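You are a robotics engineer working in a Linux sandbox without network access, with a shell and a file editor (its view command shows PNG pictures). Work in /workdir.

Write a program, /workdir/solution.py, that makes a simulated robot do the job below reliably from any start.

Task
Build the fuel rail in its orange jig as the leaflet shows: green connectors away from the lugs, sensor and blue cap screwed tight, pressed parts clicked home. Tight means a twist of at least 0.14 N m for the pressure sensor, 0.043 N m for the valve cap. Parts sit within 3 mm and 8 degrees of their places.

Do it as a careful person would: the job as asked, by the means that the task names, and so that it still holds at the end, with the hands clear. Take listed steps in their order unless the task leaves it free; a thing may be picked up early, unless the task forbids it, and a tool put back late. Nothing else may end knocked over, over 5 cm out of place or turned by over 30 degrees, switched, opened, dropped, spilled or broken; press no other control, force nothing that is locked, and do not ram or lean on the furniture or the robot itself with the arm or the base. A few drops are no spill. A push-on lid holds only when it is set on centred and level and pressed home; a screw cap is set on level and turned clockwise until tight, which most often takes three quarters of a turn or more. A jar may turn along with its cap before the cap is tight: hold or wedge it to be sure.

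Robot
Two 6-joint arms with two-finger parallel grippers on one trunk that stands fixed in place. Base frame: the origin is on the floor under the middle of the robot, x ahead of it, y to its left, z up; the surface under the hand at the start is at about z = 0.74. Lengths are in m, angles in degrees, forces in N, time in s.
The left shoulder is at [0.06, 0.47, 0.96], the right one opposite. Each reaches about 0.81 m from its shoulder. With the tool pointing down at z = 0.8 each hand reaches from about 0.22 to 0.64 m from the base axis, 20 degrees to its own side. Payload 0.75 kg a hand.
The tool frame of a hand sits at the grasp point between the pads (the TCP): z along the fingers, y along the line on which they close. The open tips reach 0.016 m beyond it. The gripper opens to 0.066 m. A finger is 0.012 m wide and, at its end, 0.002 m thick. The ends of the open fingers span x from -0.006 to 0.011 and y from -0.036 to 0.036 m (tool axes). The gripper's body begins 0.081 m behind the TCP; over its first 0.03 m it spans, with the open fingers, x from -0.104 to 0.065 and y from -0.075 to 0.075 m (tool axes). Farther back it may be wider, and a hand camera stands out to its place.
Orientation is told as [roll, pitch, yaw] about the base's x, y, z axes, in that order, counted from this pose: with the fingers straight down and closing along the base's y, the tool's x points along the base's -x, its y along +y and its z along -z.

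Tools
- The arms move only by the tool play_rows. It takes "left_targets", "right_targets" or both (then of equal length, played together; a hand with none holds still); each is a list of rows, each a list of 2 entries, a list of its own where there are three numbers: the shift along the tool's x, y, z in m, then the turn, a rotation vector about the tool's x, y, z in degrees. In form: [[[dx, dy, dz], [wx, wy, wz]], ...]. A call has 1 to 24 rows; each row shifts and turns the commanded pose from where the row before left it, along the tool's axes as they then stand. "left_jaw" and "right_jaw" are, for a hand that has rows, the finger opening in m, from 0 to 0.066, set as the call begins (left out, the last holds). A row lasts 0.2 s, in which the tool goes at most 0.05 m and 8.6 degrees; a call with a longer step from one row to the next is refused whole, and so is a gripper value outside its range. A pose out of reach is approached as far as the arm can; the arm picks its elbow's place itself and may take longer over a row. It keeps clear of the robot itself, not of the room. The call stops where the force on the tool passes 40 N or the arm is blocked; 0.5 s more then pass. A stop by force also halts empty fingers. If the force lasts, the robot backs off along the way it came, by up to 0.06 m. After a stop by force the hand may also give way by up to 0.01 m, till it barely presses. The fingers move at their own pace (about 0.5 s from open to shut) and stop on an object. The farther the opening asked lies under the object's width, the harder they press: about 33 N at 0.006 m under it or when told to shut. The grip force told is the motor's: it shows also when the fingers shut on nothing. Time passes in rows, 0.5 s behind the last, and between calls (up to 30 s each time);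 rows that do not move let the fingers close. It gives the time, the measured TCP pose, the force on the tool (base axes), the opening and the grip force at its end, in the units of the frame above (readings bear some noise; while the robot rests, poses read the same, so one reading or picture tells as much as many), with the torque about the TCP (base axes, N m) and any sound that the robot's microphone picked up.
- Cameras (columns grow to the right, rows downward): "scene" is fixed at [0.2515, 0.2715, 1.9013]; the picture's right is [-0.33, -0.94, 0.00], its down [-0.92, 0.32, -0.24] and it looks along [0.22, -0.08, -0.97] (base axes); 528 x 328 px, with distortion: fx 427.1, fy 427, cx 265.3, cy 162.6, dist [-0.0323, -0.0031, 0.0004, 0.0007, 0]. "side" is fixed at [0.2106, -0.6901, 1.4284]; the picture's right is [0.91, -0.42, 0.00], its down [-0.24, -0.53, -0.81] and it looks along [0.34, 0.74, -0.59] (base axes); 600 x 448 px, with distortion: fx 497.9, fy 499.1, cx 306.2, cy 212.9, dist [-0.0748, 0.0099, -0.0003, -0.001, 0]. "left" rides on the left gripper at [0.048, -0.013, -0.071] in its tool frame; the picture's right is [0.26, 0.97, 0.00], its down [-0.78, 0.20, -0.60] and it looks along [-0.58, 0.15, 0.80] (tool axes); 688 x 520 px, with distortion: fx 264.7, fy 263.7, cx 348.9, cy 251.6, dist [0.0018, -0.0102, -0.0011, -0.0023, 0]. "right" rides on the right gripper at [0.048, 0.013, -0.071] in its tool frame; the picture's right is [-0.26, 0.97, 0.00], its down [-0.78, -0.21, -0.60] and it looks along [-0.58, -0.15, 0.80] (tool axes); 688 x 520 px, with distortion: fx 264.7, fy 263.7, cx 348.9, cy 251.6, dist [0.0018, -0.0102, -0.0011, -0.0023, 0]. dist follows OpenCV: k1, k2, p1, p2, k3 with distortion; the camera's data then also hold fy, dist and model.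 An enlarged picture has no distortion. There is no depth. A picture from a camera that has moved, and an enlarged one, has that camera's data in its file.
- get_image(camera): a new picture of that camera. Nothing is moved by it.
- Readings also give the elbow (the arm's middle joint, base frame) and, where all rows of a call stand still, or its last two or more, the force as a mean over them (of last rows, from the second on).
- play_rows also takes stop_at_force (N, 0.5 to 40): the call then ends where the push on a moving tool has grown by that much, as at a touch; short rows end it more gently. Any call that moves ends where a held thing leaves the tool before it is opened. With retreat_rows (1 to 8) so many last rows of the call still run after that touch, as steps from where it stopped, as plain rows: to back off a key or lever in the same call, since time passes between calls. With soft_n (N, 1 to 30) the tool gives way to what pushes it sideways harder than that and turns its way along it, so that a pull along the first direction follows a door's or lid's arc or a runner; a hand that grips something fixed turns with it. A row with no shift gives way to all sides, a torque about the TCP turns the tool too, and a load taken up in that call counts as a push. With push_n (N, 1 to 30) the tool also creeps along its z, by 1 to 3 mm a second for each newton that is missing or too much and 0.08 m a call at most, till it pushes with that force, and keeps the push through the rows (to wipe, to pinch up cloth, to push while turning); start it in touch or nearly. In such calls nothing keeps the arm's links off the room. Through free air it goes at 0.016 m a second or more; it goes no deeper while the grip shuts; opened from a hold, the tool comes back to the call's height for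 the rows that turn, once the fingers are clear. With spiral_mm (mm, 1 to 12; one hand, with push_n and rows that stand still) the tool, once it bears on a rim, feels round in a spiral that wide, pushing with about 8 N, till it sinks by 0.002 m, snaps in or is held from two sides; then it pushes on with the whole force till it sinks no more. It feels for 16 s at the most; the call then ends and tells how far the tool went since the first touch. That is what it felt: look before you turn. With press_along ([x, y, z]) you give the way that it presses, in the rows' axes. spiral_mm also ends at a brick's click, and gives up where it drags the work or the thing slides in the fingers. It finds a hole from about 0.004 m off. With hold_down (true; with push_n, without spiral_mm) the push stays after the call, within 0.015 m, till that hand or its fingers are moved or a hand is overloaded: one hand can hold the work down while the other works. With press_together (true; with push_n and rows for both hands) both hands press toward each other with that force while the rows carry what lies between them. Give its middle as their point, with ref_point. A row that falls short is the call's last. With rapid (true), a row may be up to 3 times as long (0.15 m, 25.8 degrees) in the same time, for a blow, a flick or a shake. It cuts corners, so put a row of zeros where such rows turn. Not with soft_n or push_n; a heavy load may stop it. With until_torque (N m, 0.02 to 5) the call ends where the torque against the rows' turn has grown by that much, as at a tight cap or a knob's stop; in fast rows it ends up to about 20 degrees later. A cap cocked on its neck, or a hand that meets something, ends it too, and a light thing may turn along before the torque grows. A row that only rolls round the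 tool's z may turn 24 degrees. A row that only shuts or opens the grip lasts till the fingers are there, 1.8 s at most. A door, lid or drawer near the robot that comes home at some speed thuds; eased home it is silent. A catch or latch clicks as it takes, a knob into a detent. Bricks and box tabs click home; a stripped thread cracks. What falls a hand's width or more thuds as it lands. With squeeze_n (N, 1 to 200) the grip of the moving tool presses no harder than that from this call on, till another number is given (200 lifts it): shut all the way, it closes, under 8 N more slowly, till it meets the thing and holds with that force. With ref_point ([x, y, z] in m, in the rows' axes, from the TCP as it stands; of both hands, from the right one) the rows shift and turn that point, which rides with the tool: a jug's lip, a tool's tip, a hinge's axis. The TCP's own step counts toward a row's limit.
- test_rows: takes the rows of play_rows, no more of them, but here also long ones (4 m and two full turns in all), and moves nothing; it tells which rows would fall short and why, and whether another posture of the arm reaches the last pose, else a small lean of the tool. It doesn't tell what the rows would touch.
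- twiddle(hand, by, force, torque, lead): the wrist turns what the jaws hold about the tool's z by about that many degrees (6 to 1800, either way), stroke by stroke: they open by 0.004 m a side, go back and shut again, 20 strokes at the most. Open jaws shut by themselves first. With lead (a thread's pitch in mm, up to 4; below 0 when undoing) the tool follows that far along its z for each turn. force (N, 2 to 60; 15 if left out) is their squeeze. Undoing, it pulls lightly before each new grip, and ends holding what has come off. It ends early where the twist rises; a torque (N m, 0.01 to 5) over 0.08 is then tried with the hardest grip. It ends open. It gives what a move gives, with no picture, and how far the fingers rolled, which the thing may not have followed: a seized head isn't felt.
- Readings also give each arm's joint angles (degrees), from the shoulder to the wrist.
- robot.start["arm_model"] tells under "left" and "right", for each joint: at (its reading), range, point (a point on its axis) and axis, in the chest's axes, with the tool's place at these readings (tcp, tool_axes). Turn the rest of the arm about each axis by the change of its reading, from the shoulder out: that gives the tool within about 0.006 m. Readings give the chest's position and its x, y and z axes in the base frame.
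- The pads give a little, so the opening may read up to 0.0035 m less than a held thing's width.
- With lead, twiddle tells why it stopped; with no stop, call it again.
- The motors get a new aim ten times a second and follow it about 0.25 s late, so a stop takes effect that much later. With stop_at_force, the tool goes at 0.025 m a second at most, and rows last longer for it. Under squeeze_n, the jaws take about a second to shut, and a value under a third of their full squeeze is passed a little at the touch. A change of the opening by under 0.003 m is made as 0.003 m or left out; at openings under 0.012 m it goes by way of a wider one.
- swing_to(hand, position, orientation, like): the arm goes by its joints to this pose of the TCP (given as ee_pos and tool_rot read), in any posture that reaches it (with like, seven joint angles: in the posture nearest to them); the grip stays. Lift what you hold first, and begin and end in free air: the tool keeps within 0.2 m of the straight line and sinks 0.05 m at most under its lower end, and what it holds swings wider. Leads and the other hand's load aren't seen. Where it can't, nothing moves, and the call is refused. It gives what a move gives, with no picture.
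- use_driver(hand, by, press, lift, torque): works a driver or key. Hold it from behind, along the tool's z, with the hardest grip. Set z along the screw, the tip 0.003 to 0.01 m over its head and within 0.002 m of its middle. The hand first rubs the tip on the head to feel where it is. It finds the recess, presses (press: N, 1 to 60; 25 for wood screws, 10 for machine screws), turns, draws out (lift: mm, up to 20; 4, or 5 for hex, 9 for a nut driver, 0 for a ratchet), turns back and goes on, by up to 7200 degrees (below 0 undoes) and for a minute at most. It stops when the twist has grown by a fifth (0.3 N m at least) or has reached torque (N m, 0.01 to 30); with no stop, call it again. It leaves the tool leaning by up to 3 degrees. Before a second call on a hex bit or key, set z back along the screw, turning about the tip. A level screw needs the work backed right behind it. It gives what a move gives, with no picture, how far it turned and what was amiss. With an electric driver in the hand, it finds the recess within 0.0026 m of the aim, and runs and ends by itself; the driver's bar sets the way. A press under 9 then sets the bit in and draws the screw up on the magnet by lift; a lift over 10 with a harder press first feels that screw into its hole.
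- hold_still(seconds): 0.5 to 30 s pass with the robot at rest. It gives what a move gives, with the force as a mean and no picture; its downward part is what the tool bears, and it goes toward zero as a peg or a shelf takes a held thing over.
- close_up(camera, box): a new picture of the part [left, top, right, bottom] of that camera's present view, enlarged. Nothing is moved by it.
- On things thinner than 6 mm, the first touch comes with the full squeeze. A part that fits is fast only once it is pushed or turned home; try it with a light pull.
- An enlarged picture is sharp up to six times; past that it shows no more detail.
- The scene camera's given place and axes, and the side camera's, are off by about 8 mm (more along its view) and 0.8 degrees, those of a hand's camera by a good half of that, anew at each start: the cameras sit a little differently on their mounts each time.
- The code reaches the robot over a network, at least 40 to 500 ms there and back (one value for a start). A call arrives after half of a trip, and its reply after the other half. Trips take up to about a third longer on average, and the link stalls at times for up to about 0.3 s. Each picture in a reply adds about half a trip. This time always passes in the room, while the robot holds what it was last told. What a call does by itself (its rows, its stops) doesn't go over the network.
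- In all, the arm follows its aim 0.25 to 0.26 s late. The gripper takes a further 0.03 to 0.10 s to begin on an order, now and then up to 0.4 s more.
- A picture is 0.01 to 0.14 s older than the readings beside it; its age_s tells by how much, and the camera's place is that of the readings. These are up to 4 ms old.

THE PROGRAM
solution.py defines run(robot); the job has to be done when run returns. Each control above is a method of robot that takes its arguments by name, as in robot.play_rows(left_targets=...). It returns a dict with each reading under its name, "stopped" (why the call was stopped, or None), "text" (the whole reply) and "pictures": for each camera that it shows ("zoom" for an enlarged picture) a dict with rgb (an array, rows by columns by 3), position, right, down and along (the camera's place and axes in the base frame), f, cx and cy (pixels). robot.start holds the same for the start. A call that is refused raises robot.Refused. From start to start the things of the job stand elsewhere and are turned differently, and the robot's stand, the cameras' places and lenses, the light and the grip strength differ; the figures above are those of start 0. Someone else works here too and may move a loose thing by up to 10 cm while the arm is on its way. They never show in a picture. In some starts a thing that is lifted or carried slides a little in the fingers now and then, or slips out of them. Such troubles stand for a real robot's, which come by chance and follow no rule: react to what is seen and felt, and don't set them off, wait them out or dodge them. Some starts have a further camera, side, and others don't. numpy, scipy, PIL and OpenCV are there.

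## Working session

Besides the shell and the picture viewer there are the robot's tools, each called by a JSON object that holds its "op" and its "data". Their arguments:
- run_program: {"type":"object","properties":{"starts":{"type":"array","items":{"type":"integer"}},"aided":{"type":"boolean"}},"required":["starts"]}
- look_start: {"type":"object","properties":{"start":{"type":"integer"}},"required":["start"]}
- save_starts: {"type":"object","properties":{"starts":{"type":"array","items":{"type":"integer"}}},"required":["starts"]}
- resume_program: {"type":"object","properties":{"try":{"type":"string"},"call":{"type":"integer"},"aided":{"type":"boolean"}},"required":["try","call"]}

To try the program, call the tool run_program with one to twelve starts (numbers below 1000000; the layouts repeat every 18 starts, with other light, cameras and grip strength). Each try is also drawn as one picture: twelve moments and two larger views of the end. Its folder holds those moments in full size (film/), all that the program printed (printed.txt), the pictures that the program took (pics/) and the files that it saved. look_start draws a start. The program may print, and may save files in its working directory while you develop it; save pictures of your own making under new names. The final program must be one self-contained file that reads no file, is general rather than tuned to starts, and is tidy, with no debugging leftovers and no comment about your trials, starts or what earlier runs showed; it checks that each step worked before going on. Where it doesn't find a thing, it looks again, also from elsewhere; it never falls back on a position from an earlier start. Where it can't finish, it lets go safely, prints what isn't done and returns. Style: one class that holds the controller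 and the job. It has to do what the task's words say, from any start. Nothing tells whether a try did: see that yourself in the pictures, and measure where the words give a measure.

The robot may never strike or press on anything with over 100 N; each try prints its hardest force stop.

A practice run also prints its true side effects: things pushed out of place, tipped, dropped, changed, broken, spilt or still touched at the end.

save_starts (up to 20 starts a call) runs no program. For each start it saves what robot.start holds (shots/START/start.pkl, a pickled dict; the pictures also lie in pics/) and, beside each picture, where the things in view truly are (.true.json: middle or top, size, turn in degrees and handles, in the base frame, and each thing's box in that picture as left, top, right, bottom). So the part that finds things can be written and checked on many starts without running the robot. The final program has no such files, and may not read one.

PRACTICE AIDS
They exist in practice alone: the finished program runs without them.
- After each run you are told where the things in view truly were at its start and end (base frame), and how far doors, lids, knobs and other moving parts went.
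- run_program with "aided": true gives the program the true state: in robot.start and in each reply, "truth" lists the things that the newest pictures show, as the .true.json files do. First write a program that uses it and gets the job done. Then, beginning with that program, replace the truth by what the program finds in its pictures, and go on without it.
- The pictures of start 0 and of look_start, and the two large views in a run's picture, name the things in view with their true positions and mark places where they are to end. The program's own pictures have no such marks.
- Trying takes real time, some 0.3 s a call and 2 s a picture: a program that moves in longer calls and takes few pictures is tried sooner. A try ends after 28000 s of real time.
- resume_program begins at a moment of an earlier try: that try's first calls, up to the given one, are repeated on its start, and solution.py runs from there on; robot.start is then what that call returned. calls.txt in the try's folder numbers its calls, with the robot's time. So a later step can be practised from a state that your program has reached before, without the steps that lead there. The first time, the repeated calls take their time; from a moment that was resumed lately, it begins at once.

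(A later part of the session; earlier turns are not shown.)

```bash
cd /workdir && cat dev/common.py && cat dev/harness.py && cat dev/full.py && cat build.py
```

```text
import resource, fcntl, select, ctypes


def r1(v):
    return np.round(v, 1)


class X(Dev):
    shots = 0
    trail = []
    stop_after = None

    def follow(self, view, shape, pose, doubt, blockers):
        fit = super().follow(view, shape, pose, doubt, blockers)
        pose = np.reshape(pose, (-1, 4, 4))[0]
        d = difference(pose, fit.pose)
        self.shots += 1
        name = 'f%04d_%d.jpg' % (self.robot.n, self.shots)
        overlay(view, [(shape, fit.pose)], name)
        kind = next((k for k, s in DRAWINGS.items() if s is shape), 'jig')
        self.say('  follow', kind, name, 'merit %.2f' % fit.merit, r1(carried(fit.pose, shape.middle) - carried(pose, shape.middle)), r1(pose[:3, :3] @ d[3:] / DEG))
        return fit

    def sight_jig(self, view, doubt=None):
        return FuelRailJob.sight_jig(self, view, doubt)

    def survey(self, around=None, reach=2000.0):
        self.say('survey', around, reach)
        lock = None
        while lock is None and around is None:
            for k in range(3):
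                f = open('/tmp/survey%d.lock' % k, 'w')
                try:
                    fcntl.flock(f, fcntl.LOCK_EX | fcntl.LOCK_NB)
                    lock = f
                    break
                except OSError:
                    f.close()
            else:
                select.select([], [], [], 2)
        super().survey(around, reach)
        ctypes.CDLL('libc.so.6').malloc_trim(0)
        if lock:
            lock.close()
        if around is None and not self.steps[0].done:
            self.checkpoint('survey')

    def scan(self, around=None, reach=2000.0):
        views = super().scan(around, reach)
        self.say('views', len(views))
        return views

    def take(self, part, fitting):
        self.say('take', part.kind, r1(part.pose[:3, 3]), 'tilt %.0f' % (slant(part.pose) / DEG))
        return super().take(part, fitting)

    def close_on(self, arm, part, grasp, pose):
        r = super().close_on(arm, part, grasp, pose)
        g = grasps_of(part.kind)
        self.say('  close_on', arm.name, 'w %.1f end %d lean %.0f' % (g.widths[grasp], g.ends[grasp], g.leans[grasp] / DEG), 'open %.1f' % arm.opening, 'FAILED' if r is None else r1((r - g.poses[grasp])[[0, 2], 3]), 'q', (arm.q / DEG).round())
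        return r

    def put_down(self, arm, fitting):
        part = arm.held
        r = super().put_down(arm, fitting)
        self.say('put down', r, None if part.pose is None else r1(part.pose[:3, 3]))
        return r

    def lower(self, arm):
        self.say('LOWER', arm.held.kind)
        super().lower(arm)

    def hand_over(self, giver, meeting):
        self.say('meeting cost %.1f fitting %.1f' % (meeting.cost, meeting.fitting))
        super().hand_over(giver, meeting)
        self.say('handed', [a.held is not None for a in self.arms], [round(a.opening, 1) for a in self.arms])

    def set_aside(self, part):
        self.say('SET ASIDE', part.kind)
        super().set_aside(part)

    def shove(self, part):
        self.say('SHOVE', part.kind, r1(part.pose[:3, 3]), 'room %.1f' % self.room_at(part))
        super().shove(part)
        self.say('shoved', None if part.pose is None else (r1(part.pose[:3, 3]), 'room %.1f' % self.room_at(part)))

    def relieve(self, arm):
        super().relieve(arm)
        self.say('  relieved', (arm.q / DEG).round(1), 'load %.2f' % shoulder_load(arm.q, 4.0))

    def look_at(self, part):
        before = [self.covered(part, self.pose(a) @ a.camera) for a in self.arms]
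        arm = super().look_at(part)
        self.say('  look_at', part.kind, arm.name, 'covered', np.round(before, 2), '-> %.2f' % self.covered(part, self.pose(arm) @ arm.camera))
        return arm

    def look_for(self, part):
        self.say('LOST', part.kind)
        super().look_for(part)

    def bear(self, arm, goal, point, force):
        if not self.trail:
            self.trail.append('at %s' % r1(self.miss(arm, goal, point)))
        super().bear(arm, goal, point, force)
        self.trail.append('%d:%.1f' % (force, self.miss(arm, goal, point)[2]))

    def push(self, arm, goal, point, depth, most):
        self.trail = []
        h = super().push(arm, goal, point, depth, most)
        self.say('  push', arm.name, ' '.join(self.trail), 'CLICK' if self.clicked else 'no click', r1(self.miss(arm, goal, point)), 'open %.1f' % arm.opening, 'q', (arm.q / DEG).round())
        return h

    def plan_cant(self, step):
        s = super().plan_cant(step)
        if s is not None:
            self.say('  cant', r1(s[:3, 2]), r1(slant(s) / DEG))
        return s

    def tucked(self, arm, shoulder):
        path = super().tucked(arm, shoulder)
        if path is None:
            self.say('  NO TUCK from', (arm.q / DEG).round(1))
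        else:
            self.say('  tuck from', (arm.q / DEG).round(1), 'to', (path[-1] / DEG).round(), 'load %.2f' % shoulder_load(path[-1], 4.0), 'roll %.0f' % (slant(self.pose(arm, path[-1]) @ arm.held.in_hand) / DEG), 'rows', len(path))
        return path

    def stroke(self, arm, pose, start, end, push=0.0):
        t = super().stroke(arm, pose, start, end, push)
        self.trail.append('%.2f' % t)
        self.last_stroke = r1((self.pose(arm) @ arm.held.in_hand - pose)[:3, 3])
        return t

    def screw(self, arm, step, seat, height):
        self.trail = []
        self.say('  range', r1(np.array(self.spin_range(arm, seat)) / DEG))
        ok = super().screw(arm, step, seat, height)
        self.say('  screw', ok, ' '.join(self.trail), self.last_stroke)
        return ok

    def inspect(self, arm, step):
        fit = super().inspect(arm, step)
        o = difference(step.seat, fit.pose)
        self.say('  inspect %.2f' % fit.merit, r1(o[:3]), 'lean %.1f spin %.1f' % (slant(fit.pose) / DEG, o[5] / DEG))
        return fit

    def perform(self, step):
        if step.done:
            return True
        self.say('STEP', step.kind, step.seat[:2, 3])
        ok = super().perform(step)
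        self.checkpoint('%s %s' % (step.kind, 'DONE' if ok else 'FAILED'))
        return ok and step.kind != self.stop_after

    def drive(self, arm, path, exact=False):
        q0 = arm.q.copy()
        ok = super().drive(arm, path, exact)
        with open('drives.pkl', 'ab') as f:
            pickle.dump((arm.side, arm.held.weight if arm.held else 0, ok, exact, q0, np.array(path[-3:]), arm.bias.copy(), arm.q.copy(), self.robot.n), f)
        return ok


def resumed(robot, path, stop_after=None):
    job = X.restore(robot, path)
    job.stop_after = stop_after
    job.get_ready = lambda: True
    for arm in job.arms:
        job.read(arm)
    return job


# ---------------------------------------------------------------- development harness
import pickle, time, os, traceback, sys
np.set_printoptions(precision=2, suppress=True, linewidth=200)
cv2.setNumThreads(1)
LOG = open('log.txt', 'a')


def note(*a):
    print(*a, file=LOG, flush=True)


class Tap:
    def __init__(self, robot):
        self.inner, self.start, self.Refused, self.n = robot, robot.start, robot.Refused, 0
        self.file = open('tape.pkl', 'wb')
        self.truth = robot.start.get('truth')
        self.clock = 0
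        pickle.dump(('start', {}, robot.start), self.file)

    def __getattr__(self, name):
        def go(**k):
            r = getattr(self.inner, name)(**k)
            self.n += 1
            self.clock = r.get('clock', self.clock)
            self.truth = r.get('truth', self.truth)
            slim = dict(r)
            slim['pictures'] = {c: {**p, 'rgb': cv2.imencode('.png', p['rgb'], [cv2.IMWRITE_PNG_COMPRESSION, 1])[1]} for c, p in (r.get('pictures') or {}).items()}
            pickle.dump((name, k, slim), self.file)
            self.file.flush()
            odd = [l for l in r['text'].split('\n') if not l.startswith(('left', 'right', 'chest', 'clock', 'stops so far'))]
            if name != 'close_up' and odd:
                note('   #%d %s:' % (self.n, name), ' | '.join(odd)[:400])
            return r
        return go


def overlay(view, things, name, gain=1.0):
    t = view.tones
    l = t[..., 0] + np.log(136)
    b = l - 2 * t[..., 2] / 3
    g = l + t[..., 2] / 3 - t[..., 1] / 2
    im = np.clip((np.exp(np.dstack([b, g, g + t[..., 1]])) - 8) * gain, 0, 255).astype(np.uint8).copy()
    cv2.drawContours(im, cv2.findContours(view.masked.copy(), cv2.RETR_LIST, cv2.CHAIN_APPROX_NONE)[0], -1, (255, 0, 255), 1)
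    for shape, pose in things:
        rows = edges(view, shape, pose)
        if len(rows):
            px, across, _ = trace(view, rows, pose)
            for p, a in zip(px, across[:, ::-1] * [1.5, -1.5]):
                cv2.line(im, tuple(((p - a) * 16).astype(int)), tuple(((p + a) * 16).astype(int)), (255, 255, 0), 1, cv2.LINE_AA, 4)
    if name:
        cv2.imwrite(name, im)
    return im


class Dev(FuelRailJob):
    def __init__(self, robot):
        super().__init__(robot if type(robot).__name__ != 'Robot' else Tap(robot))

    def say(self, *a):
        note('#%d t=%.0f cpu=%.0f' % (self.robot.n, self.robot.clock, time.process_time()), *a)

    def checkpoint(self, tag=''):
        state = {k: v for k, v in self.__dict__.items() if k not in ('robot', 'maps', 'barred', 'reading', 'stop_after') and not callable(v)}
        state['barred'] = cv2.imencode('.png', self.barred)[1]
        pickle.dump(state, open('state%04d.pkl' % self.robot.n, 'wb'))
        self.say('checkpoint', tag)

    @classmethod
    def restore(cls, robot, path):
        self = cls.__new__(cls)
        self.__dict__.update(pickle.load(open(path, 'rb')))
        self.robot, self.maps, self.reading = robot if type(robot).__name__ != 'Robot' else Tap(robot), {}, robot.start
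        self.robot.n = int(path[-8:-4])
        self.barred = cv2.imdecode(self.barred, 0)
        for part in self.parts:
            part.drawing = DRAWINGS[part.kind]
            part.weight = WEIGHTS.get(part.kind, 0.2)
        self.fixed = [(FIXTURE, np.eye(4))]
        self.rail_heading = getattr(self, 'rail_heading', None)
        for arm in self.arms:
            arm.pinned = False
            arm.setbacks = getattr(arm, 'setbacks', [])
        old, self.steps, self.clicked = getattr(self, 'steps', []), leaflet(), False
        fitted = [p for p in self.parts if getattr(p, 'fitted', False)]
        for s, o in zip(self.steps, old):
            s.done, s.part = o.done, getattr(o, "part", None)
            if s.done and s.part is None:
                s.part = next(p for p in fitted if p.kind == s.kind and not any(t.part is p for t in self.steps))
        return self

    def find_camera(self, arm):
        s = super().find_camera(arm)
        d = difference(arm.told_camera, arm.camera)
        self.say('camera', arm.name, '%.2f' % s, arm.camera[:3, 3] - arm.told_camera[:3, 3], d[3:] / DEG)
        return s

    def sight_jig(self, view, doubt=None):
        before = self.pose(view.arm, view.q) @ view.arm.camera
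        ok = super().sight_jig(view, doubt)
        d = difference(before @ inverse(view.arm.camera), view.pose @ inverse(view.arm.camera))
        self.say('jig', view.arm.name, ok, d[:3], d[3:] / DEG)
        return ok


def run(robot):
    try:
        trial(robot)
    except Exception:
        note(traceback.format_exc())
        print('EXCEPTION', traceback.format_exc()[-300:])


def legacy(robot, S):
    """A job restored from the old survey checkpoints."""
    import glob
    job = Dev.restore(robot, sorted(glob.glob('/workdir/runs/013_start%d/state*.pkl' % S))[-1])
    views, _ = pickle.load(open('/workdir/runs/013_start%d/survey.pkl' % S, 'rb'))
    for v in views:
        v.tones = v.tones.astype(np.float32)
    job.map_clutter(views)
    job.parts = [Record(kind=k, drawing=DRAWINGS[k], pose=p, last=None, weight=WEIGHTS.get(k, 0.2), fitted=False)
                 for k, p in pickle.load(open('/workdir/tmp/parts%d.pkl' % S, 'rb'))]
    return job


def trial(robot):
    X(robot).run()
import glob,sys
text=''.join(open(f).read() for f in sorted(glob.glob('/workdir/src/*.py')))
open('/workdir/dev/job.py','w').write(text)
if len(sys.argv)>1:
    extra=''.join(open(f).read() for f in sys.argv[1:] if f!='-')
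    open('/workdir/solution.py','w').write(text+extra)
```

```bash
cd /workdir && cat src/d_control.py src/e_setup.py
```

```text
# ---------------------------------------------------------------- controller and job

PICTURE = np.array([688.0, 520.0])
MAP_CORNER, MAP_SIZE = np.array([-1000, -700]), (1500, 2000)
ARM_DOUBT = np.r_[60, 60, 8, np.array([0.5, 0.5, 4, 2, 1, 1, 4, 3, 4]) * DEG, 0.5, 0.4, 0.7, np.array([0.3] * 3) * DEG]
POSE_NOISE = scatter(0.3, 0.08)
SAG = np.array([0, 0.225, 0.13, 1.0, 0.6, 1.0]) * DEG
FRICTION = np.array([0.15, 0.7, 0.33, 0.25, 0.25, 0.25]) * DEG
OPEN = 66.0
WEIGHTS = {'rail': 4.0}
SQUEEZES = {'ring': 1.5}
PUSHES = {'rail': 9, 'valve cap': 7, 'sensor': 7, 'ring': 7, 'nozzle cap': 7}
PITCHES = {'valve cap': 1.2, 'sensor': 1.5}
KEYED, LYING, LAID = ('rail', 'injector'), ('injector', 'sensor', 'bush'), ('rail', 'ring', 'nozzle cap')
HANDING, SETTING = 2.5, 3.5
RIM = 1.3
SLIP_TWIST, SENSOR_TWIST = 0.06, 0.26
HEXAGON_HEIGHT, HEXAGON_OPENING = 17.0, 36.0
BUSH_HEAD = (9.0, 16.0)
COUNTS = {'injector': 4, 'ring': 4, 'nozzle cap': 4, 'bush': 2}
LIKELY, SURE, PLAIN = 0.45, 0.55, 0.62


def leaflet():
    """The steps in their order: what goes where, how far it has to go in, and the drawing and pose of its host."""
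    def step(kind, host, x, y, entry, seat):
        return Record(kind=kind, host=host, seat=host[1] @ shift(x, y, seat), depth=entry - seat,
                      cant=None, part=None, done=False)

    rail = DRAWINGS['rail'], RAIL_SEAT
    injectors = [step('injector', rail, x, 0, 32, 21) for x in CUPS]
    nozzles = [(DRAWINGS['injector'], injector.seat) for injector in injectors]
    return [step('rail', (FIXTURE, np.eye(4)), 0, 0, 39, 26), step('inlet cap', rail, 179, 0, 58, 43),
            step('damper', rail, 93, 0, 28, 17.5), step('valve cap', rail, -93, 0, 36, 28.4),
            step('sensor', rail, 0, 0, 28, 19.6), *[step('bush', rail, x, LUG_HOLE, 10, 2.8) for x in (-93, 93)], *injectors,
            *[step('ring', nozzle, 0, 0, 78.3, 55) for nozzle in nozzles],
            *[step('nozzle cap', nozzle, 0, 0, 78.3, 65) for nozzle in nozzles]]


class FuelRailJob:
    """Calibrates both arms on the jig, finds the parts and builds them in, in the leaflet's order."""

    def __init__(self, robot):
        self.robot, self.reading = robot, robot.start
        self.rng = np.random.default_rng(0)
        self.base = shift(z=-TABLE_HEIGHT)
        self.fixed, self.barred = [], np.zeros(MAP_SIZE, np.uint8)
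        self.parts = [Record(kind=kind, drawing=shape, weight=WEIGHTS.get(kind, 0.2), pose=None)
                      for kind, shape in DRAWINGS.items() for _ in range(COUNTS.get(kind, 1))]
        self.steps, self.maps, self.clicked, self.rail_heading = leaflet(), {}, False, None
        self.arms = [self.new_arm(name, side) for name, side in SIDES.items()]

    # ------------------------------------------------------------ readings and calibration

    def new_arm(self, name, side):
        shoulder = shift(*np.round(np.array(self.reading['chest position']) * 1000) + [60, -470 * side, 0])
        arm = Record(name=name, side=side, shoulder=shoulder, errors=np.zeros(18), doubt=np.diag(ARM_DOUBT ** 2),
                     sightings=[], bias=np.zeros((2, 6)), grey=np.full(3, 128.0), held=None, jaw=OPEN, pinned=False,
                     setbacks=[])
        self.read(arm)
        arm.command = arm.told
        arm.camera = arm.told_camera = inverse(shoulder @ links(side, arm.q)[-1]) @ \
            self.camera_pose(self.reading['pictures'][name])
        return arm

    @staticmethod
    def camera_pose(picture):
        axes = Rotation.from_matrix(np.c_[picture['right'], picture['down'], picture['along']]).as_matrix()
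        return frame(axes, np.array(picture['position']) * 1000)

    def read(self, arm):
        """Takes the newest readings; the tool's pose is told more finely than the joints, so both are used."""
        name = arm.name
        rotation = Rotation.from_euler('xyz', self.reading[name + '_tool_rot'], degrees=True).as_matrix()
        arm.told = frame(rotation @ FINGERS_DOWN, np.array(self.reading[name + '_ee_pos']) * 1000)
        q = np.delete(self.reading[name + '_joint angles'], 2) * DEG
        frames = arm.shoulder @ links(arm.side, q)
        weights = np.repeat([0.0075, 1], 3)
        slopes = adjoint(frame(frames[-1, :3, :3].T, 0)) @ jacobian(arm.side, frames, frames[-1, :3, 3])
        arm.q = q + np.linalg.lstsq(np.vstack([slopes * weights[:, None], np.eye(6)]),
                                    np.r_[difference(frames[-1], arm.told) * weights, np.zeros(6)], rcond=None)[0]
        arm.opening = self.reading[name + '_grip_width'] * 1000

    def call(self, control, **arguments):
        self.reading = getattr(self.robot, control)(**arguments)
        self.clicked |= any(line.startswith('heard') and ('snap' in line or 'click' in line)
                            for line in self.reading['text'].splitlines())
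        for arm in self.arms:
            self.read(arm)
        return self.reading

    def frames(self, arm, q):
        """The true frames of the joints and the tool at these joint readings."""
        frames = self.base @ arm.shoulder @ nudge(arm.errors[:6]) @ links(arm.side, q + arm.errors[6:12])
        frames[-1] = frames[-1] @ nudge(arm.errors[12:])
        return frames

    def pose(self, arm, q=None):
        return self.frames(arm, arm.q if q is None else q)[-1]

    def shoulder(self, arm):
        return self.frames(arm, arm.q)[0, :3, 3]

    def joints(self, arm, poses):
        """The joint readings that truly bring the tool to these poses, and whether the arm can take them."""
        root = self.base @ arm.shoulder @ nudge(arm.errors[:6])
        q, reached = joints_for(arm.side, inverse(root) @ poses @ inverse(nudge(arm.errors[12:])))
        q = q - arm.errors[6:12]
        return q, reached & ((q > JOINT_LIMITS[0]) & (q < JOINT_LIMITS[1])).all(-1)

    def camera_slopes(self, arm, q):
        """The camera's pose, and how it changes with each of the arm's errors."""
        frames = self.frames(arm, q)
        camera = frames[-1] @ arm.camera
        slopes = np.c_[adjoint(inverse(camera) @ self.base @ arm.shoulder @ nudge(arm.errors[:6])),
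                       adjoint(frame(camera[:3, :3].T, 0)) @ jacobian(arm.side, frames, camera[:3, 3]),
                       adjoint(inverse(arm.camera))]
        return camera, slopes

    def calibrate(self, arm, rounds):
        """Fits the arm's errors to all its sightings of the jig, trusting those less that stand out."""
        for _ in range(rounds):
            normal, pull = np.diag(ARM_DOUBT ** -2.0), -arm.errors / ARM_DOUBT ** 2
            for sighting in arm.sightings:
                camera, slopes = self.camera_slopes(arm, sighting.q)
                miss = difference(camera, sighting.camera)
                weight = sighting.weight / (1 + (rounds == 1) * miss @ sighting.weight @ miss / 30)
                normal += slopes.T @ weight @ slopes
                pull += slopes.T @ weight @ miss
            arm.doubt = np.linalg.inv(normal)
            arm.errors = arm.errors + arm.doubt @ pull

    # ------------------------------------------------------------ pictures

    def picture(self, arm, points=None, zoom=1.0, middle=PICTURE / 2):
        """A view from the arm's camera, enlarged round a pixel, or round points of the world as far as they fit."""
        if points is not None:
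            in_camera = carried(inverse(self.pose(arm) @ arm.camera), np.reshape(points, (-1, 3)))
            pixels = project(self.lenses[arm.name], in_camera)
            middle = (pixels.min(0) + pixels.max(0)) / 2
            zoom = np.clip((PICTURE / (np.ptp(pixels, axis=0) + 1)).min(), 1, zoom)
        corner = np.clip(middle - PICTURE / zoom / 2, 0, PICTURE - PICTURE / zoom)
        box = np.r_[corner, corner + PICTURE / zoom].round().tolist()
        return self.view_of(arm, self.robot.close_up(camera=arm.name, box=box)['pictures']['zoom'])

    def view_of(self, arm, shot):
        tool = inverse(arm.shoulder) @ self.camera_pose(shot) @ inverse(arm.told_camera)
        view = Record(arm=arm, q=joints_for(arm.side, tool)[0], opening=arm.opening, focal=shot['f'],
                      centre=np.array([shot['cx'], shot['cy']]), masked=np.ones(shot['rgb'].shape[:2], np.uint8))
        view.pose = self.pose(arm, view.q) @ arm.camera
        view.masked[4:-4, 4:-4] = 0
        for side in (1, -1):
            for k in range(len(FINGER) - 1):
                corners = carried(inverse(arm.camera), finger_corners(side, arm.opening, FINGER[k:k + 2]))
                fill(view.masked, project(view, corners), 1)
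        view.masked = cv2.dilate(view.masked, np.ones((7, 7), np.uint8))
        pixels = np.argwhere(view.masked[::12, ::12] == 0) * 12
        spots = on_level(view, pixels[:, ::-1], 0.0)
        on_table = (self.heights(spots, 20) == 0) & self.on_bench(spots)
        if on_table.sum() > 150:
            arm.grey = np.median(shot['rgb'][tuple(pixels[on_table].T)], axis=0) + 1.0
        view.tones = tones_of(shot['rgb'], arm.grey)
        return view

    def on_bench(self, points, margin=0.0):
        x, y, _ = np.moveaxis(carried(inverse(self.base), points), -1, 0)
        return (x > 200 + margin) & (x < 820 - margin) & (abs(y) < 690 - margin)

    def find_camera(self, arm):
        """Finds where the camera sits on its hand from the fingers' edges at three openings."""
        shots = []
        for opening in (OPEN, 45.0, 24.0):
            self.grip(arm, opening)
            view = self.picture(arm, carried(self.pose(arm), (0, 0, 5)), 2.2)
            view.masked[4:-4, 4:-4] = 0
            shots.append((view, fingertip_drawing(arm.opening)))
        doubt, best = scatter(3.5, 0.5), None
        to_camera = adjoint(inverse(arm.told_camera))
        for view, fingers in shots[:2] * 2:
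            view.pose = arm.told_camera
            at_middle = adjoint(shift(*-fingers.middle) @ arm.told_camera)
            pose = search(view, fingers, np.eye(4), at_middle @ doubt @ at_middle.T, self.rng)
            fits = []
            for other, drawn in shots:
                other.pose = arm.told_camera
                at_middle = adjoint(shift(*-drawn.middle) @ arm.told_camera)
                fits.append(refine([other], drawn, pose, at_middle @ scatter(3.5, 0.3) @ at_middle.T,
                                   (5, 3, 2, 1.5, 1.2), expected=np.eye(4)))
            score = np.mean([fit.score for fit in fits])
            if best is None or score > best.score:
                evidence = sum(fit.evidence for fit in fits) + to_camera.T @ np.linalg.inv(doubt) @ to_camera * 1e-3
                step = np.linalg.solve(evidence, sum(fit.evidence @ difference(pose, fit.pose) for fit in fits))
                best = Record(score=score, pose=pose @ nudge(step))
            if best.score > 0.7:
                break
        arm.camera = inverse(best.pose) @ arm.told_camera
        return best.score

    def sight_jig(self, view, doubt=None):
        """Looks for the jig in a view; where it is found, the view's pose and the arm's calibration are mended."""
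        arm = view.arm
        view.pose, slopes = self.camera_slopes(arm, view.q)
        to_middle = adjoint(shift(*-FIXTURE.middle) @ view.pose)
        if doubt is None:
            doubt = to_middle @ (slopes @ arm.doubt @ slopes.T + 4 * POSE_NOISE) @ to_middle.T
        blockers = self.blockers()
        for attempt in range(3):
            start = np.eye(4)
            if attempt or np.trace(doubt[:3, :3]) > 3:
                start = search(view, FIXTURE, start, doubt * (1 + attempt), self.rng, blockers)
            fit = refine([view], FIXTURE, start, doubt * 9, (2, 1.5, 1, 1, 0.8), blockers, np.eye(4))
            if fit.count < 60:
                break
            if fit.score > 0.66:
                view.pose = inverse(fit.pose) @ view.pose
                to_camera = adjoint(view.pose)
                doubt = np.linalg.inv(to_camera.T @ fit.evidence @ to_camera + np.linalg.inv(scatter(50, 10)))
                arm.sightings.append(Record(q=view.q, camera=view.pose, weight=np.linalg.inv(doubt + POSE_NOISE)))
                self.calibrate(arm, 3 if len(arm.sightings) < 5 else 1)
                return True
        return False

    # ------------------------------------------------------------ room to move

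    def blockers(self, but=None):
        return [(part.drawing, part.pose) for part in self.parts if part is not but and part.pose is not None]

    def heights(self, points, margin, but=None):
        """The height of the highest thing within a margin of each point."""
        things = self.fixed + self.blockers(but)
        state = b''.join(pose.round(1).tobytes() for _, pose in things)
        if state not in self.maps:
            heights = self.barred.copy()
            hulls = [carried(pose, hull) for shape, pose in things for hull in shape.hulls]
            for hull in sorted(hulls, key=lambda corners: corners[:, 2].max()):
                fill(heights, hull[:, :2] - MAP_CORNER, int(np.clip(hull[:, 2].max().round(), 0, 255)))
            self.maps = dict(list(self.maps.items())[-1:] + [(state, {0: heights})])
        maps = self.maps[state]
        if margin not in maps:
            maps[margin] = cv2.dilate(maps[0], disc(margin) if margin < 8 else square(2 * margin + 1))
        cells = np.clip((points[..., :2] - MAP_CORNER).round().astype(int), 0, np.array(MAP_SIZE[::-1]) - 1)
        return maps[margin][cells[..., 1], cells[..., 0]]

    def headroom(self, poses, points, margin, but=None, floor=0):
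        """How high the lowest of some points that ride with the tool stays over what lies under it."""
        spots = points @ np.swapaxes(poses[..., :3, :3], -1, -2) + poses[..., None, :3, 3]
        heights = self.heights(spots, margin, but)
        return (spots[..., 2] - np.where(heights == 255, 330, np.maximum(heights, floor, dtype=float))).min(-1)

    @contextmanager
    def as_built(self, steps):
        """For the while, the parts of these steps count as standing in their seats."""
        fixed, self.fixed = self.fixed, self.fixed + [(DRAWINGS[step.kind], step.seat) for step in steps]
        yield
        self.fixed = fixed

    def riders(self, arm):
        """Points on the hand and on what it holds."""
        points = [fingers(max(arm.jaw, arm.opening))[::3], HAND_SKIN[::2]]
        if arm.held:
            points.append(carried(arm.held.in_hand, arm.held.drawing.skin))
        return np.vstack(points)

    # ------------------------------------------------------------ motion

    def yielding(self, arm, q, force, point):
        """How far the joints give under a force at a point of the tool frame."""
        frames = self.frames(arm, q)
        return jacobian(arm.side, frames, carried(frames[-1], point))[:3].T @ force / JOINT_STIFFNESS

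    def lag(self, arm, q, way):
        """How far the joints stay off their aim after moving one way (1, -1) or while they rest (0)."""
        sag = SAG * weight_torques(arm.side, q)
        if arm.held:
            sag = sag + self.yielding(arm, q, (0, 0, -arm.held.weight), arm.held.in_hand[:3, 3])
        return sag - way * (FRICTION + [0, 0.3, 0, 0, 0, 0] * abs(sag)) + arm.bias[0] + way * arm.bias[1]

    def send(self, arm, aims, **options):
        """Plays joint aims as rows; tells whether they ran through."""
        poses, last = [], arm.command
        for aim in aims:
            pose = arm.shoulder @ links(arm.side, aim)[-1]
            step = difference(last, pose)
            count = int(max(np.linalg.norm(step[:3]) / 49, np.linalg.norm(step[3:]) / (8.5 * DEG))) + 1
            poses += [last @ nudge(step * (k + 1) / count) for k in range(count)]
            last = pose
        for batch in np.array_split(poses, (len(poses) + 23) // 24):
            steps = [difference(a, b) for a, b in zip([arm.command, *batch], batch)]
            rows = [[(step[:3] / 1000).tolist(), (step[3:] / DEG).tolist()] for step in steps]
            reply = self.call('play_rows', **{arm.name + '_targets': rows, arm.name + '_jaw': arm.jaw / 1000},
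                              **options)
            arm.command = batch[-1]
            if reply['stopped'] or np.linalg.norm(arm.command[:3, 3] - arm.told[:3, 3]) > 45:
                arm.command = arm.told
                self.anchor(arm)
                return False
        return True

    def anchor(self, arm):
        """Orders the arm to where it is: this takes off any push, and makes its commanded pose known anew."""
        aim = arm.q - self.lag(arm, arm.q, 0)
        pose = arm.shoulder @ links(arm.side, aim)[-1]
        angles = Rotation.from_matrix(pose[:3, :3] @ FINGERS_DOWN).as_euler('xyz', degrees=True)
        with suppress(self.robot.Refused):
            self.call('swing_to', hand=arm.name, position=(pose[:3, 3] / 1000).tolist(), orientation=angles.tolist(),
                      like=np.insert(aim / DEG, 2, 0).tolist())
            arm.command = pose

    def overloaded(self, arm, q):
        return arm.held is not None and shoulder_load(q, arm.held.weight) > SHOULDER_LIFTS + 0.2

    def spared(self, arm, path):
        """Far out, the shoulder holds a heavy load but can't raise it: there the elbow has to make the height."""
        eased = [arm.q]
        for q in path:
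            if q[1] < eased[-1][1] and self.overloaded(arm, eased[-1]):
                wanted, held = self.frames(arm, q), np.r_[q[0], eased[-1][1], q[2:]]
                for _ in range(4):
                    elbow, wrist = self.frames(arm, held)[[2, 4], :3, 3]
                    held[2] += (wrist[2] - wanted[4, 2, 3]) / np.linalg.norm((wrist - elbow)[:2])
                    held[2] = max(held[2], JOINT_LIMITS[0, 2] + 8 * DEG)
                q = self.joints(arm, shift(*(self.frames(arm, held)[4, :3, 3] - wanted[4, :3, 3])) @ wanted[-1])[0]
                q[1] = held[1]
            eased.append(q)
        return eased[1:]

    def aims(self, arm, path, push=0.0):
        """Aims that lead each joint along a path by its friction, and press the fingertips down; the last way too."""
        aims, way = [], np.zeros(6)
        for last, q in zip([arm.q, *path], path):
            way = np.clip(way + (q - last) / (0.03 * DEG), -1, 1)
            aims.append(q - self.lag(arm, q, way) + self.yielding(arm, q, (0, 0, -push), (PAD_X, 0, TIP)))
        return aims, way

    def drive(self, arm, path, exact=False):
        """Takes the joints along a path, and leaves them where they don't creep."""
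        if exact:
            self.anchor(arm)
        path = self.spared(arm, path)
        (aims, way), last = self.aims(arm, path), path[-1]
        moved = abs(last - arm.q) > 0.25 * DEG
        arrived = self.send(arm, aims + aims[-1:] * (2 if exact else 1) + [last - self.lag(arm, last, 0)])
        if arrived and exact:
            miss = np.clip(arm.q - last, -0.4 * DEG, 0.4 * DEG) * moved
            arm.bias = np.clip(arm.bias + 0.1 * np.array([miss, miss * way]), -0.2 * DEG, 0.2 * DEG)
        return arrived

    def straight(self, arm, start, goal, step):
        """The joint path along a straight line of the tool."""
        way = difference(start, goal)
        count = int(max(np.linalg.norm(way[:3]) / step, np.linalg.norm(way[3:]) / (min(step / 4, 7) * DEG))) + 1
        return list(self.joints(arm, np.array([start @ nudge(way * (k + 1) / count) for k in range(count)]))[0])

    def move(self, arm, goal, step=20.0, exact=False):
        return self.drive(arm, self.straight(arm, self.pose(arm), goal, step), exact)

    def crossing(self, arm, start, goal, count):
        """The joint path from one pose to another; the rail is kept level on it, by turning about the wrist."""
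        path = np.linspace(*self.joints(arm, np.array([start, goal]))[0], count + 1)
        if not arm.held or arm.held.kind != 'rail':
            return list(path)
        wrists, in_hand = self.pose(arm, path) @ shift(z=-HAND), arm.held.in_hand[:3, :3]
        angles = Rotation.from_matrix(wrists[:, :3, :3] @ in_hand).as_euler('ZYX')
        angles[:, 1:] = np.linspace(angles[0, 1:], angles[-1, 1:], count + 1)
        wrists[:, :3, :3] = Rotation.from_euler('ZYX', angles).as_matrix() @ in_hand.T
        return list(self.joints(arm, wrists @ shift(z=HAND))[0])

    def route(self, arm, goal):
        """The joint path up, across as low as is safe, and down to a pose, and how much headroom it lacks."""
        start, riders = self.pose(arm), self.riders(arm)
        level, lack = min(start[2, 3], goal[2, 3]), 0.0
        pace, floor = (0.6, 0) if arm.held and arm.held.kind == 'rail' else (1.0, 25)
        for _ in range(8):
            level += np.clip(lack + 2, 8, 60) * (lack > 0)
            tops = [shift(z=max(level - pose[2, 3], 0)) @ pose for pose in (start, goal)]
            probes = self.pose(arm, np.array(self.spared(arm, self.crossing(arm, *tops, 20))))
            steps = np.array([difference(u, v) for u, v in zip(probes, probes[1:])])
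            length = np.linalg.norm(steps[:, :3], axis=1).sum()
            lack = min(22, 8 + length / 8) - self.headroom(probes, riders, 20, floor=floor * (length > 150)).min()
            if lack <= 0:
                break
        turning, rise = np.linalg.norm(steps[:, 3:], axis=1).sum(), arm.q[1] - self.joints(arm, goal)[0][1]
        count = int(max(length / 42, turning / (7.8 * DEG), rise / (4.5 * DEG)) / pace) + 1
        path = self.straight(arm, start, tops[0], 35 * pace) if tops[0][2, 3] > start[2, 3] else []
        path += self.crossing(arm, *tops, count)[1:]
        if tops[1][2, 3] > goal[2, 3]:
            path += self.straight(arm, tops[1], goal, 30 * pace)
        before = path[-2] if len(path) > 1 else arm.q
        return path[:-1] + [0.75 * path[-1] + 0.25 * before, path[-1]], lack

    def tucked(self, arm, shoulder):
        """The path to a pose with the shoulder at this angle and under little load, in which the rail lies level."""
        count, part = 60000, arm.held
        waist, elbow, yaw, roll = self.rng.uniform((20, 40, -180, -14), (80, 115, 180, 14), (count, 4)).T * DEG
        wrists = self.pose(arm, np.c_[waist, np.full(count, shoulder), elbow, np.zeros((count, 3))]) @ shift(z=-HAND)
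        poses = turn('z', yaw) @ turn('x', roll) @ inverse(part.in_hand)
        poses[:, :3, 3] = wrists[:, :3, 3] + HAND * poses[:, :3, 2]
        q, usable = self.joints(arm, poses)
        loads = shoulder_load(q, part.weight) - SHOULDER_LIFTS
        usable &= (loads < 0.2) & (poses[:, 2, 3] > 40) & (poses[:, 2, 3] < 180)
        for end in (-190, 190):
            usable &= self.on_bench((poses @ part.in_hand @ shift(x=end))[:, :3, 3], -20)
        costs = 6 * np.maximum(loads + 0.5, 0) + abs(roll) + abs(q - arm.q) @ (1, 0, 0, 0.3, 0, 0.5) + strain(q) / 2
        rows = np.flatnonzero(usable)[np.argsort(costs[usable])[:3000]]
        rows = rows[self.headroom(poses[rows], self.riders(arm)[::2], 20) > 12]
        routes = (self.route(arm, pose) for pose in poses[np.r_[rows[:20], rows[20::20]][:60]])
        return next((path for path, lack in routes if lack < 8 and np.max(path, axis=0)[4] < JOINT_LIMITS[1, 4]), None)

    def relieve(self, arm):
        """Swings the rail away from the back of the bench, draws it in under the forearm, and so raises the shoulder."""
        self.drive(arm, self.route(arm, self.pose(arm, np.r_[max(arm.q[0], 56 * DEG), arm.q[1:]]))[0])
        for shoulder in (arm.q[1], 28 * DEG):
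            path = None if self.slipped(arm) else self.tucked(arm, shoulder)
            if path is None or not self.drive(arm, path):
                return

    def travel(self, arm, goal, exact=False, alone=True):
        """Goes to a pose after the other arm has made room; a stop by the joints' friction is tried again."""
        if alone:
            self.park(self.other(arm))
        for _ in range(4):
            if self.overloaded(arm, arm.q) and self.joints(arm, goal)[0][1] < arm.q[1] - 1.5 * DEG:
                self.relieve(arm)
                arm.pinned = self.overloaded(arm, arm.q)
            elif self.drive(arm, self.route(arm, goal)[0], exact):
                return not self.slipped(arm)
            if self.slipped(arm):
                break
        return False

    def grip(self, arm, opening, **options):
        arm.jaw = opening
        still = [[[0, 0, 0], [0, 0, 0]]]
        self.call('play_rows', **{arm.name + '_targets': still, arm.name + '_jaw': opening / 1000}, **options)

    def park(self, arm):
        pose = self.base @ frame(FINGERS_DOWN, (250, -600 * arm.side, TABLE_HEIGHT + 270))
        if np.linalg.norm(self.pose(arm)[:3, 3] - pose[:3, 3]) > 40:
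            self.travel(arm, pose, alone=False)

    def other(self, arm):
        return self.arms[arm is self.arms[0]]

    def facing(self, arm, point, distance, turns, aside=-0.12):
        """Tool poses, turned as given, from which the camera sees a point just past the fingertips."""
        poses = np.array(turns)
        poses[..., :3, 3] = point - poses[..., :3, :3] @ (arm.camera[:3, 3] + distance * unit(np.array([aside, 0, 1])))
        return poses

    # ------------------------------------------------------------ getting ready

    def find_jig(self, arm):
        """Looks along the bench for the jig, and makes its frame that of the work."""
        for x, y, yaw in ((450, 0, 0), (450, 150, 0), (400, -100, 30), (520, 100, -30), (350, 300, 0)):
            turned_hand = self.base @ turn('z', yaw * DEG) @ turn('y', -8 * DEG) @ frame(FINGERS_DOWN, 0)
            spot = carried(self.base, (x, -y * arm.side, TABLE_HEIGHT))
            pose = self.facing(arm, spot, 330, turned_hand)
            self.travel(arm, pose)
            view = self.picture(arm)
            guess = jig_guess(view)
            if guess.score < 0.2:
                continue
            before, self.base = self.base, inverse(guess.pose) @ self.base
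            if not self.fixed:
                if self.sight_jig(view, scatter((12, 12, 10), (3, 3, 2.5))):
                    self.fixed = [(FIXTURE, np.eye(4))]
                    return True
            else:
                view.pose = inverse(guess.pose) @ view.pose
                found = self.sight_jig(view, scatter((12, 12, 10), (3, 3, 2.5)))
                if found:
                    self.base = before
                    self.calibrate(arm, 4)
                    return True
            self.base = before
        return False

    def study_jig(self, arm, count):
        """Looks at the jig from the poses that teach most about the arm's errors."""
        for _ in range(2 * count):
            if len(arm.sightings) >= count:
                break
            spots = np.c_[self.rng.uniform(-230, 230, 300), np.zeros((300, 2))]
            poses = self.facing(arm, spots, 230, hand_turns(self.rng, 300, 45))
            q, reached = self.joints(arm, poses)
            reached &= (self.headroom(poses, self.riders(arm), 40) > 60) & (abs(q[:, 3]) < 100 * DEG)
            gains = []
            for option in q[reached][:50]:
                slopes = self.camera_slopes(arm, option)[1]
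                gain = np.linalg.slogdet(slopes @ arm.doubt @ slopes.T + POSE_NOISE)[1]
                gains.append(gain - 0.5 * abs(option - arm.q).max())
            self.travel(arm, poses[reached][np.argmax(gains)])
            self.sight_jig(self.picture(arm))

    def get_ready(self):
        self.lenses = {name: Record(focal=shot['f'], centre=np.array([shot['cx'], shot['cy']]))
                       for name, shot in self.reading['pictures'].items()}
        for arm in self.arms:
            self.anchor(arm)
        for arm in self.arms:
            self.travel(arm, self.base @ frame(FINGERS_DOWN, (330, -330 * arm.side, TABLE_HEIGHT + 230)))
            self.find_camera(arm)
            self.grip(arm, OPEN)
            if not self.find_jig(arm):
                return False
            behind = carried(self.base, block(inverse(self.base)[0, 3] + 170, 1300, -900, 900, 0, 1))
            fill(self.barred, behind[:, :2] - MAP_CORNER, 255)
            self.maps = {}
            self.study_jig(arm, 8)
        return True
```

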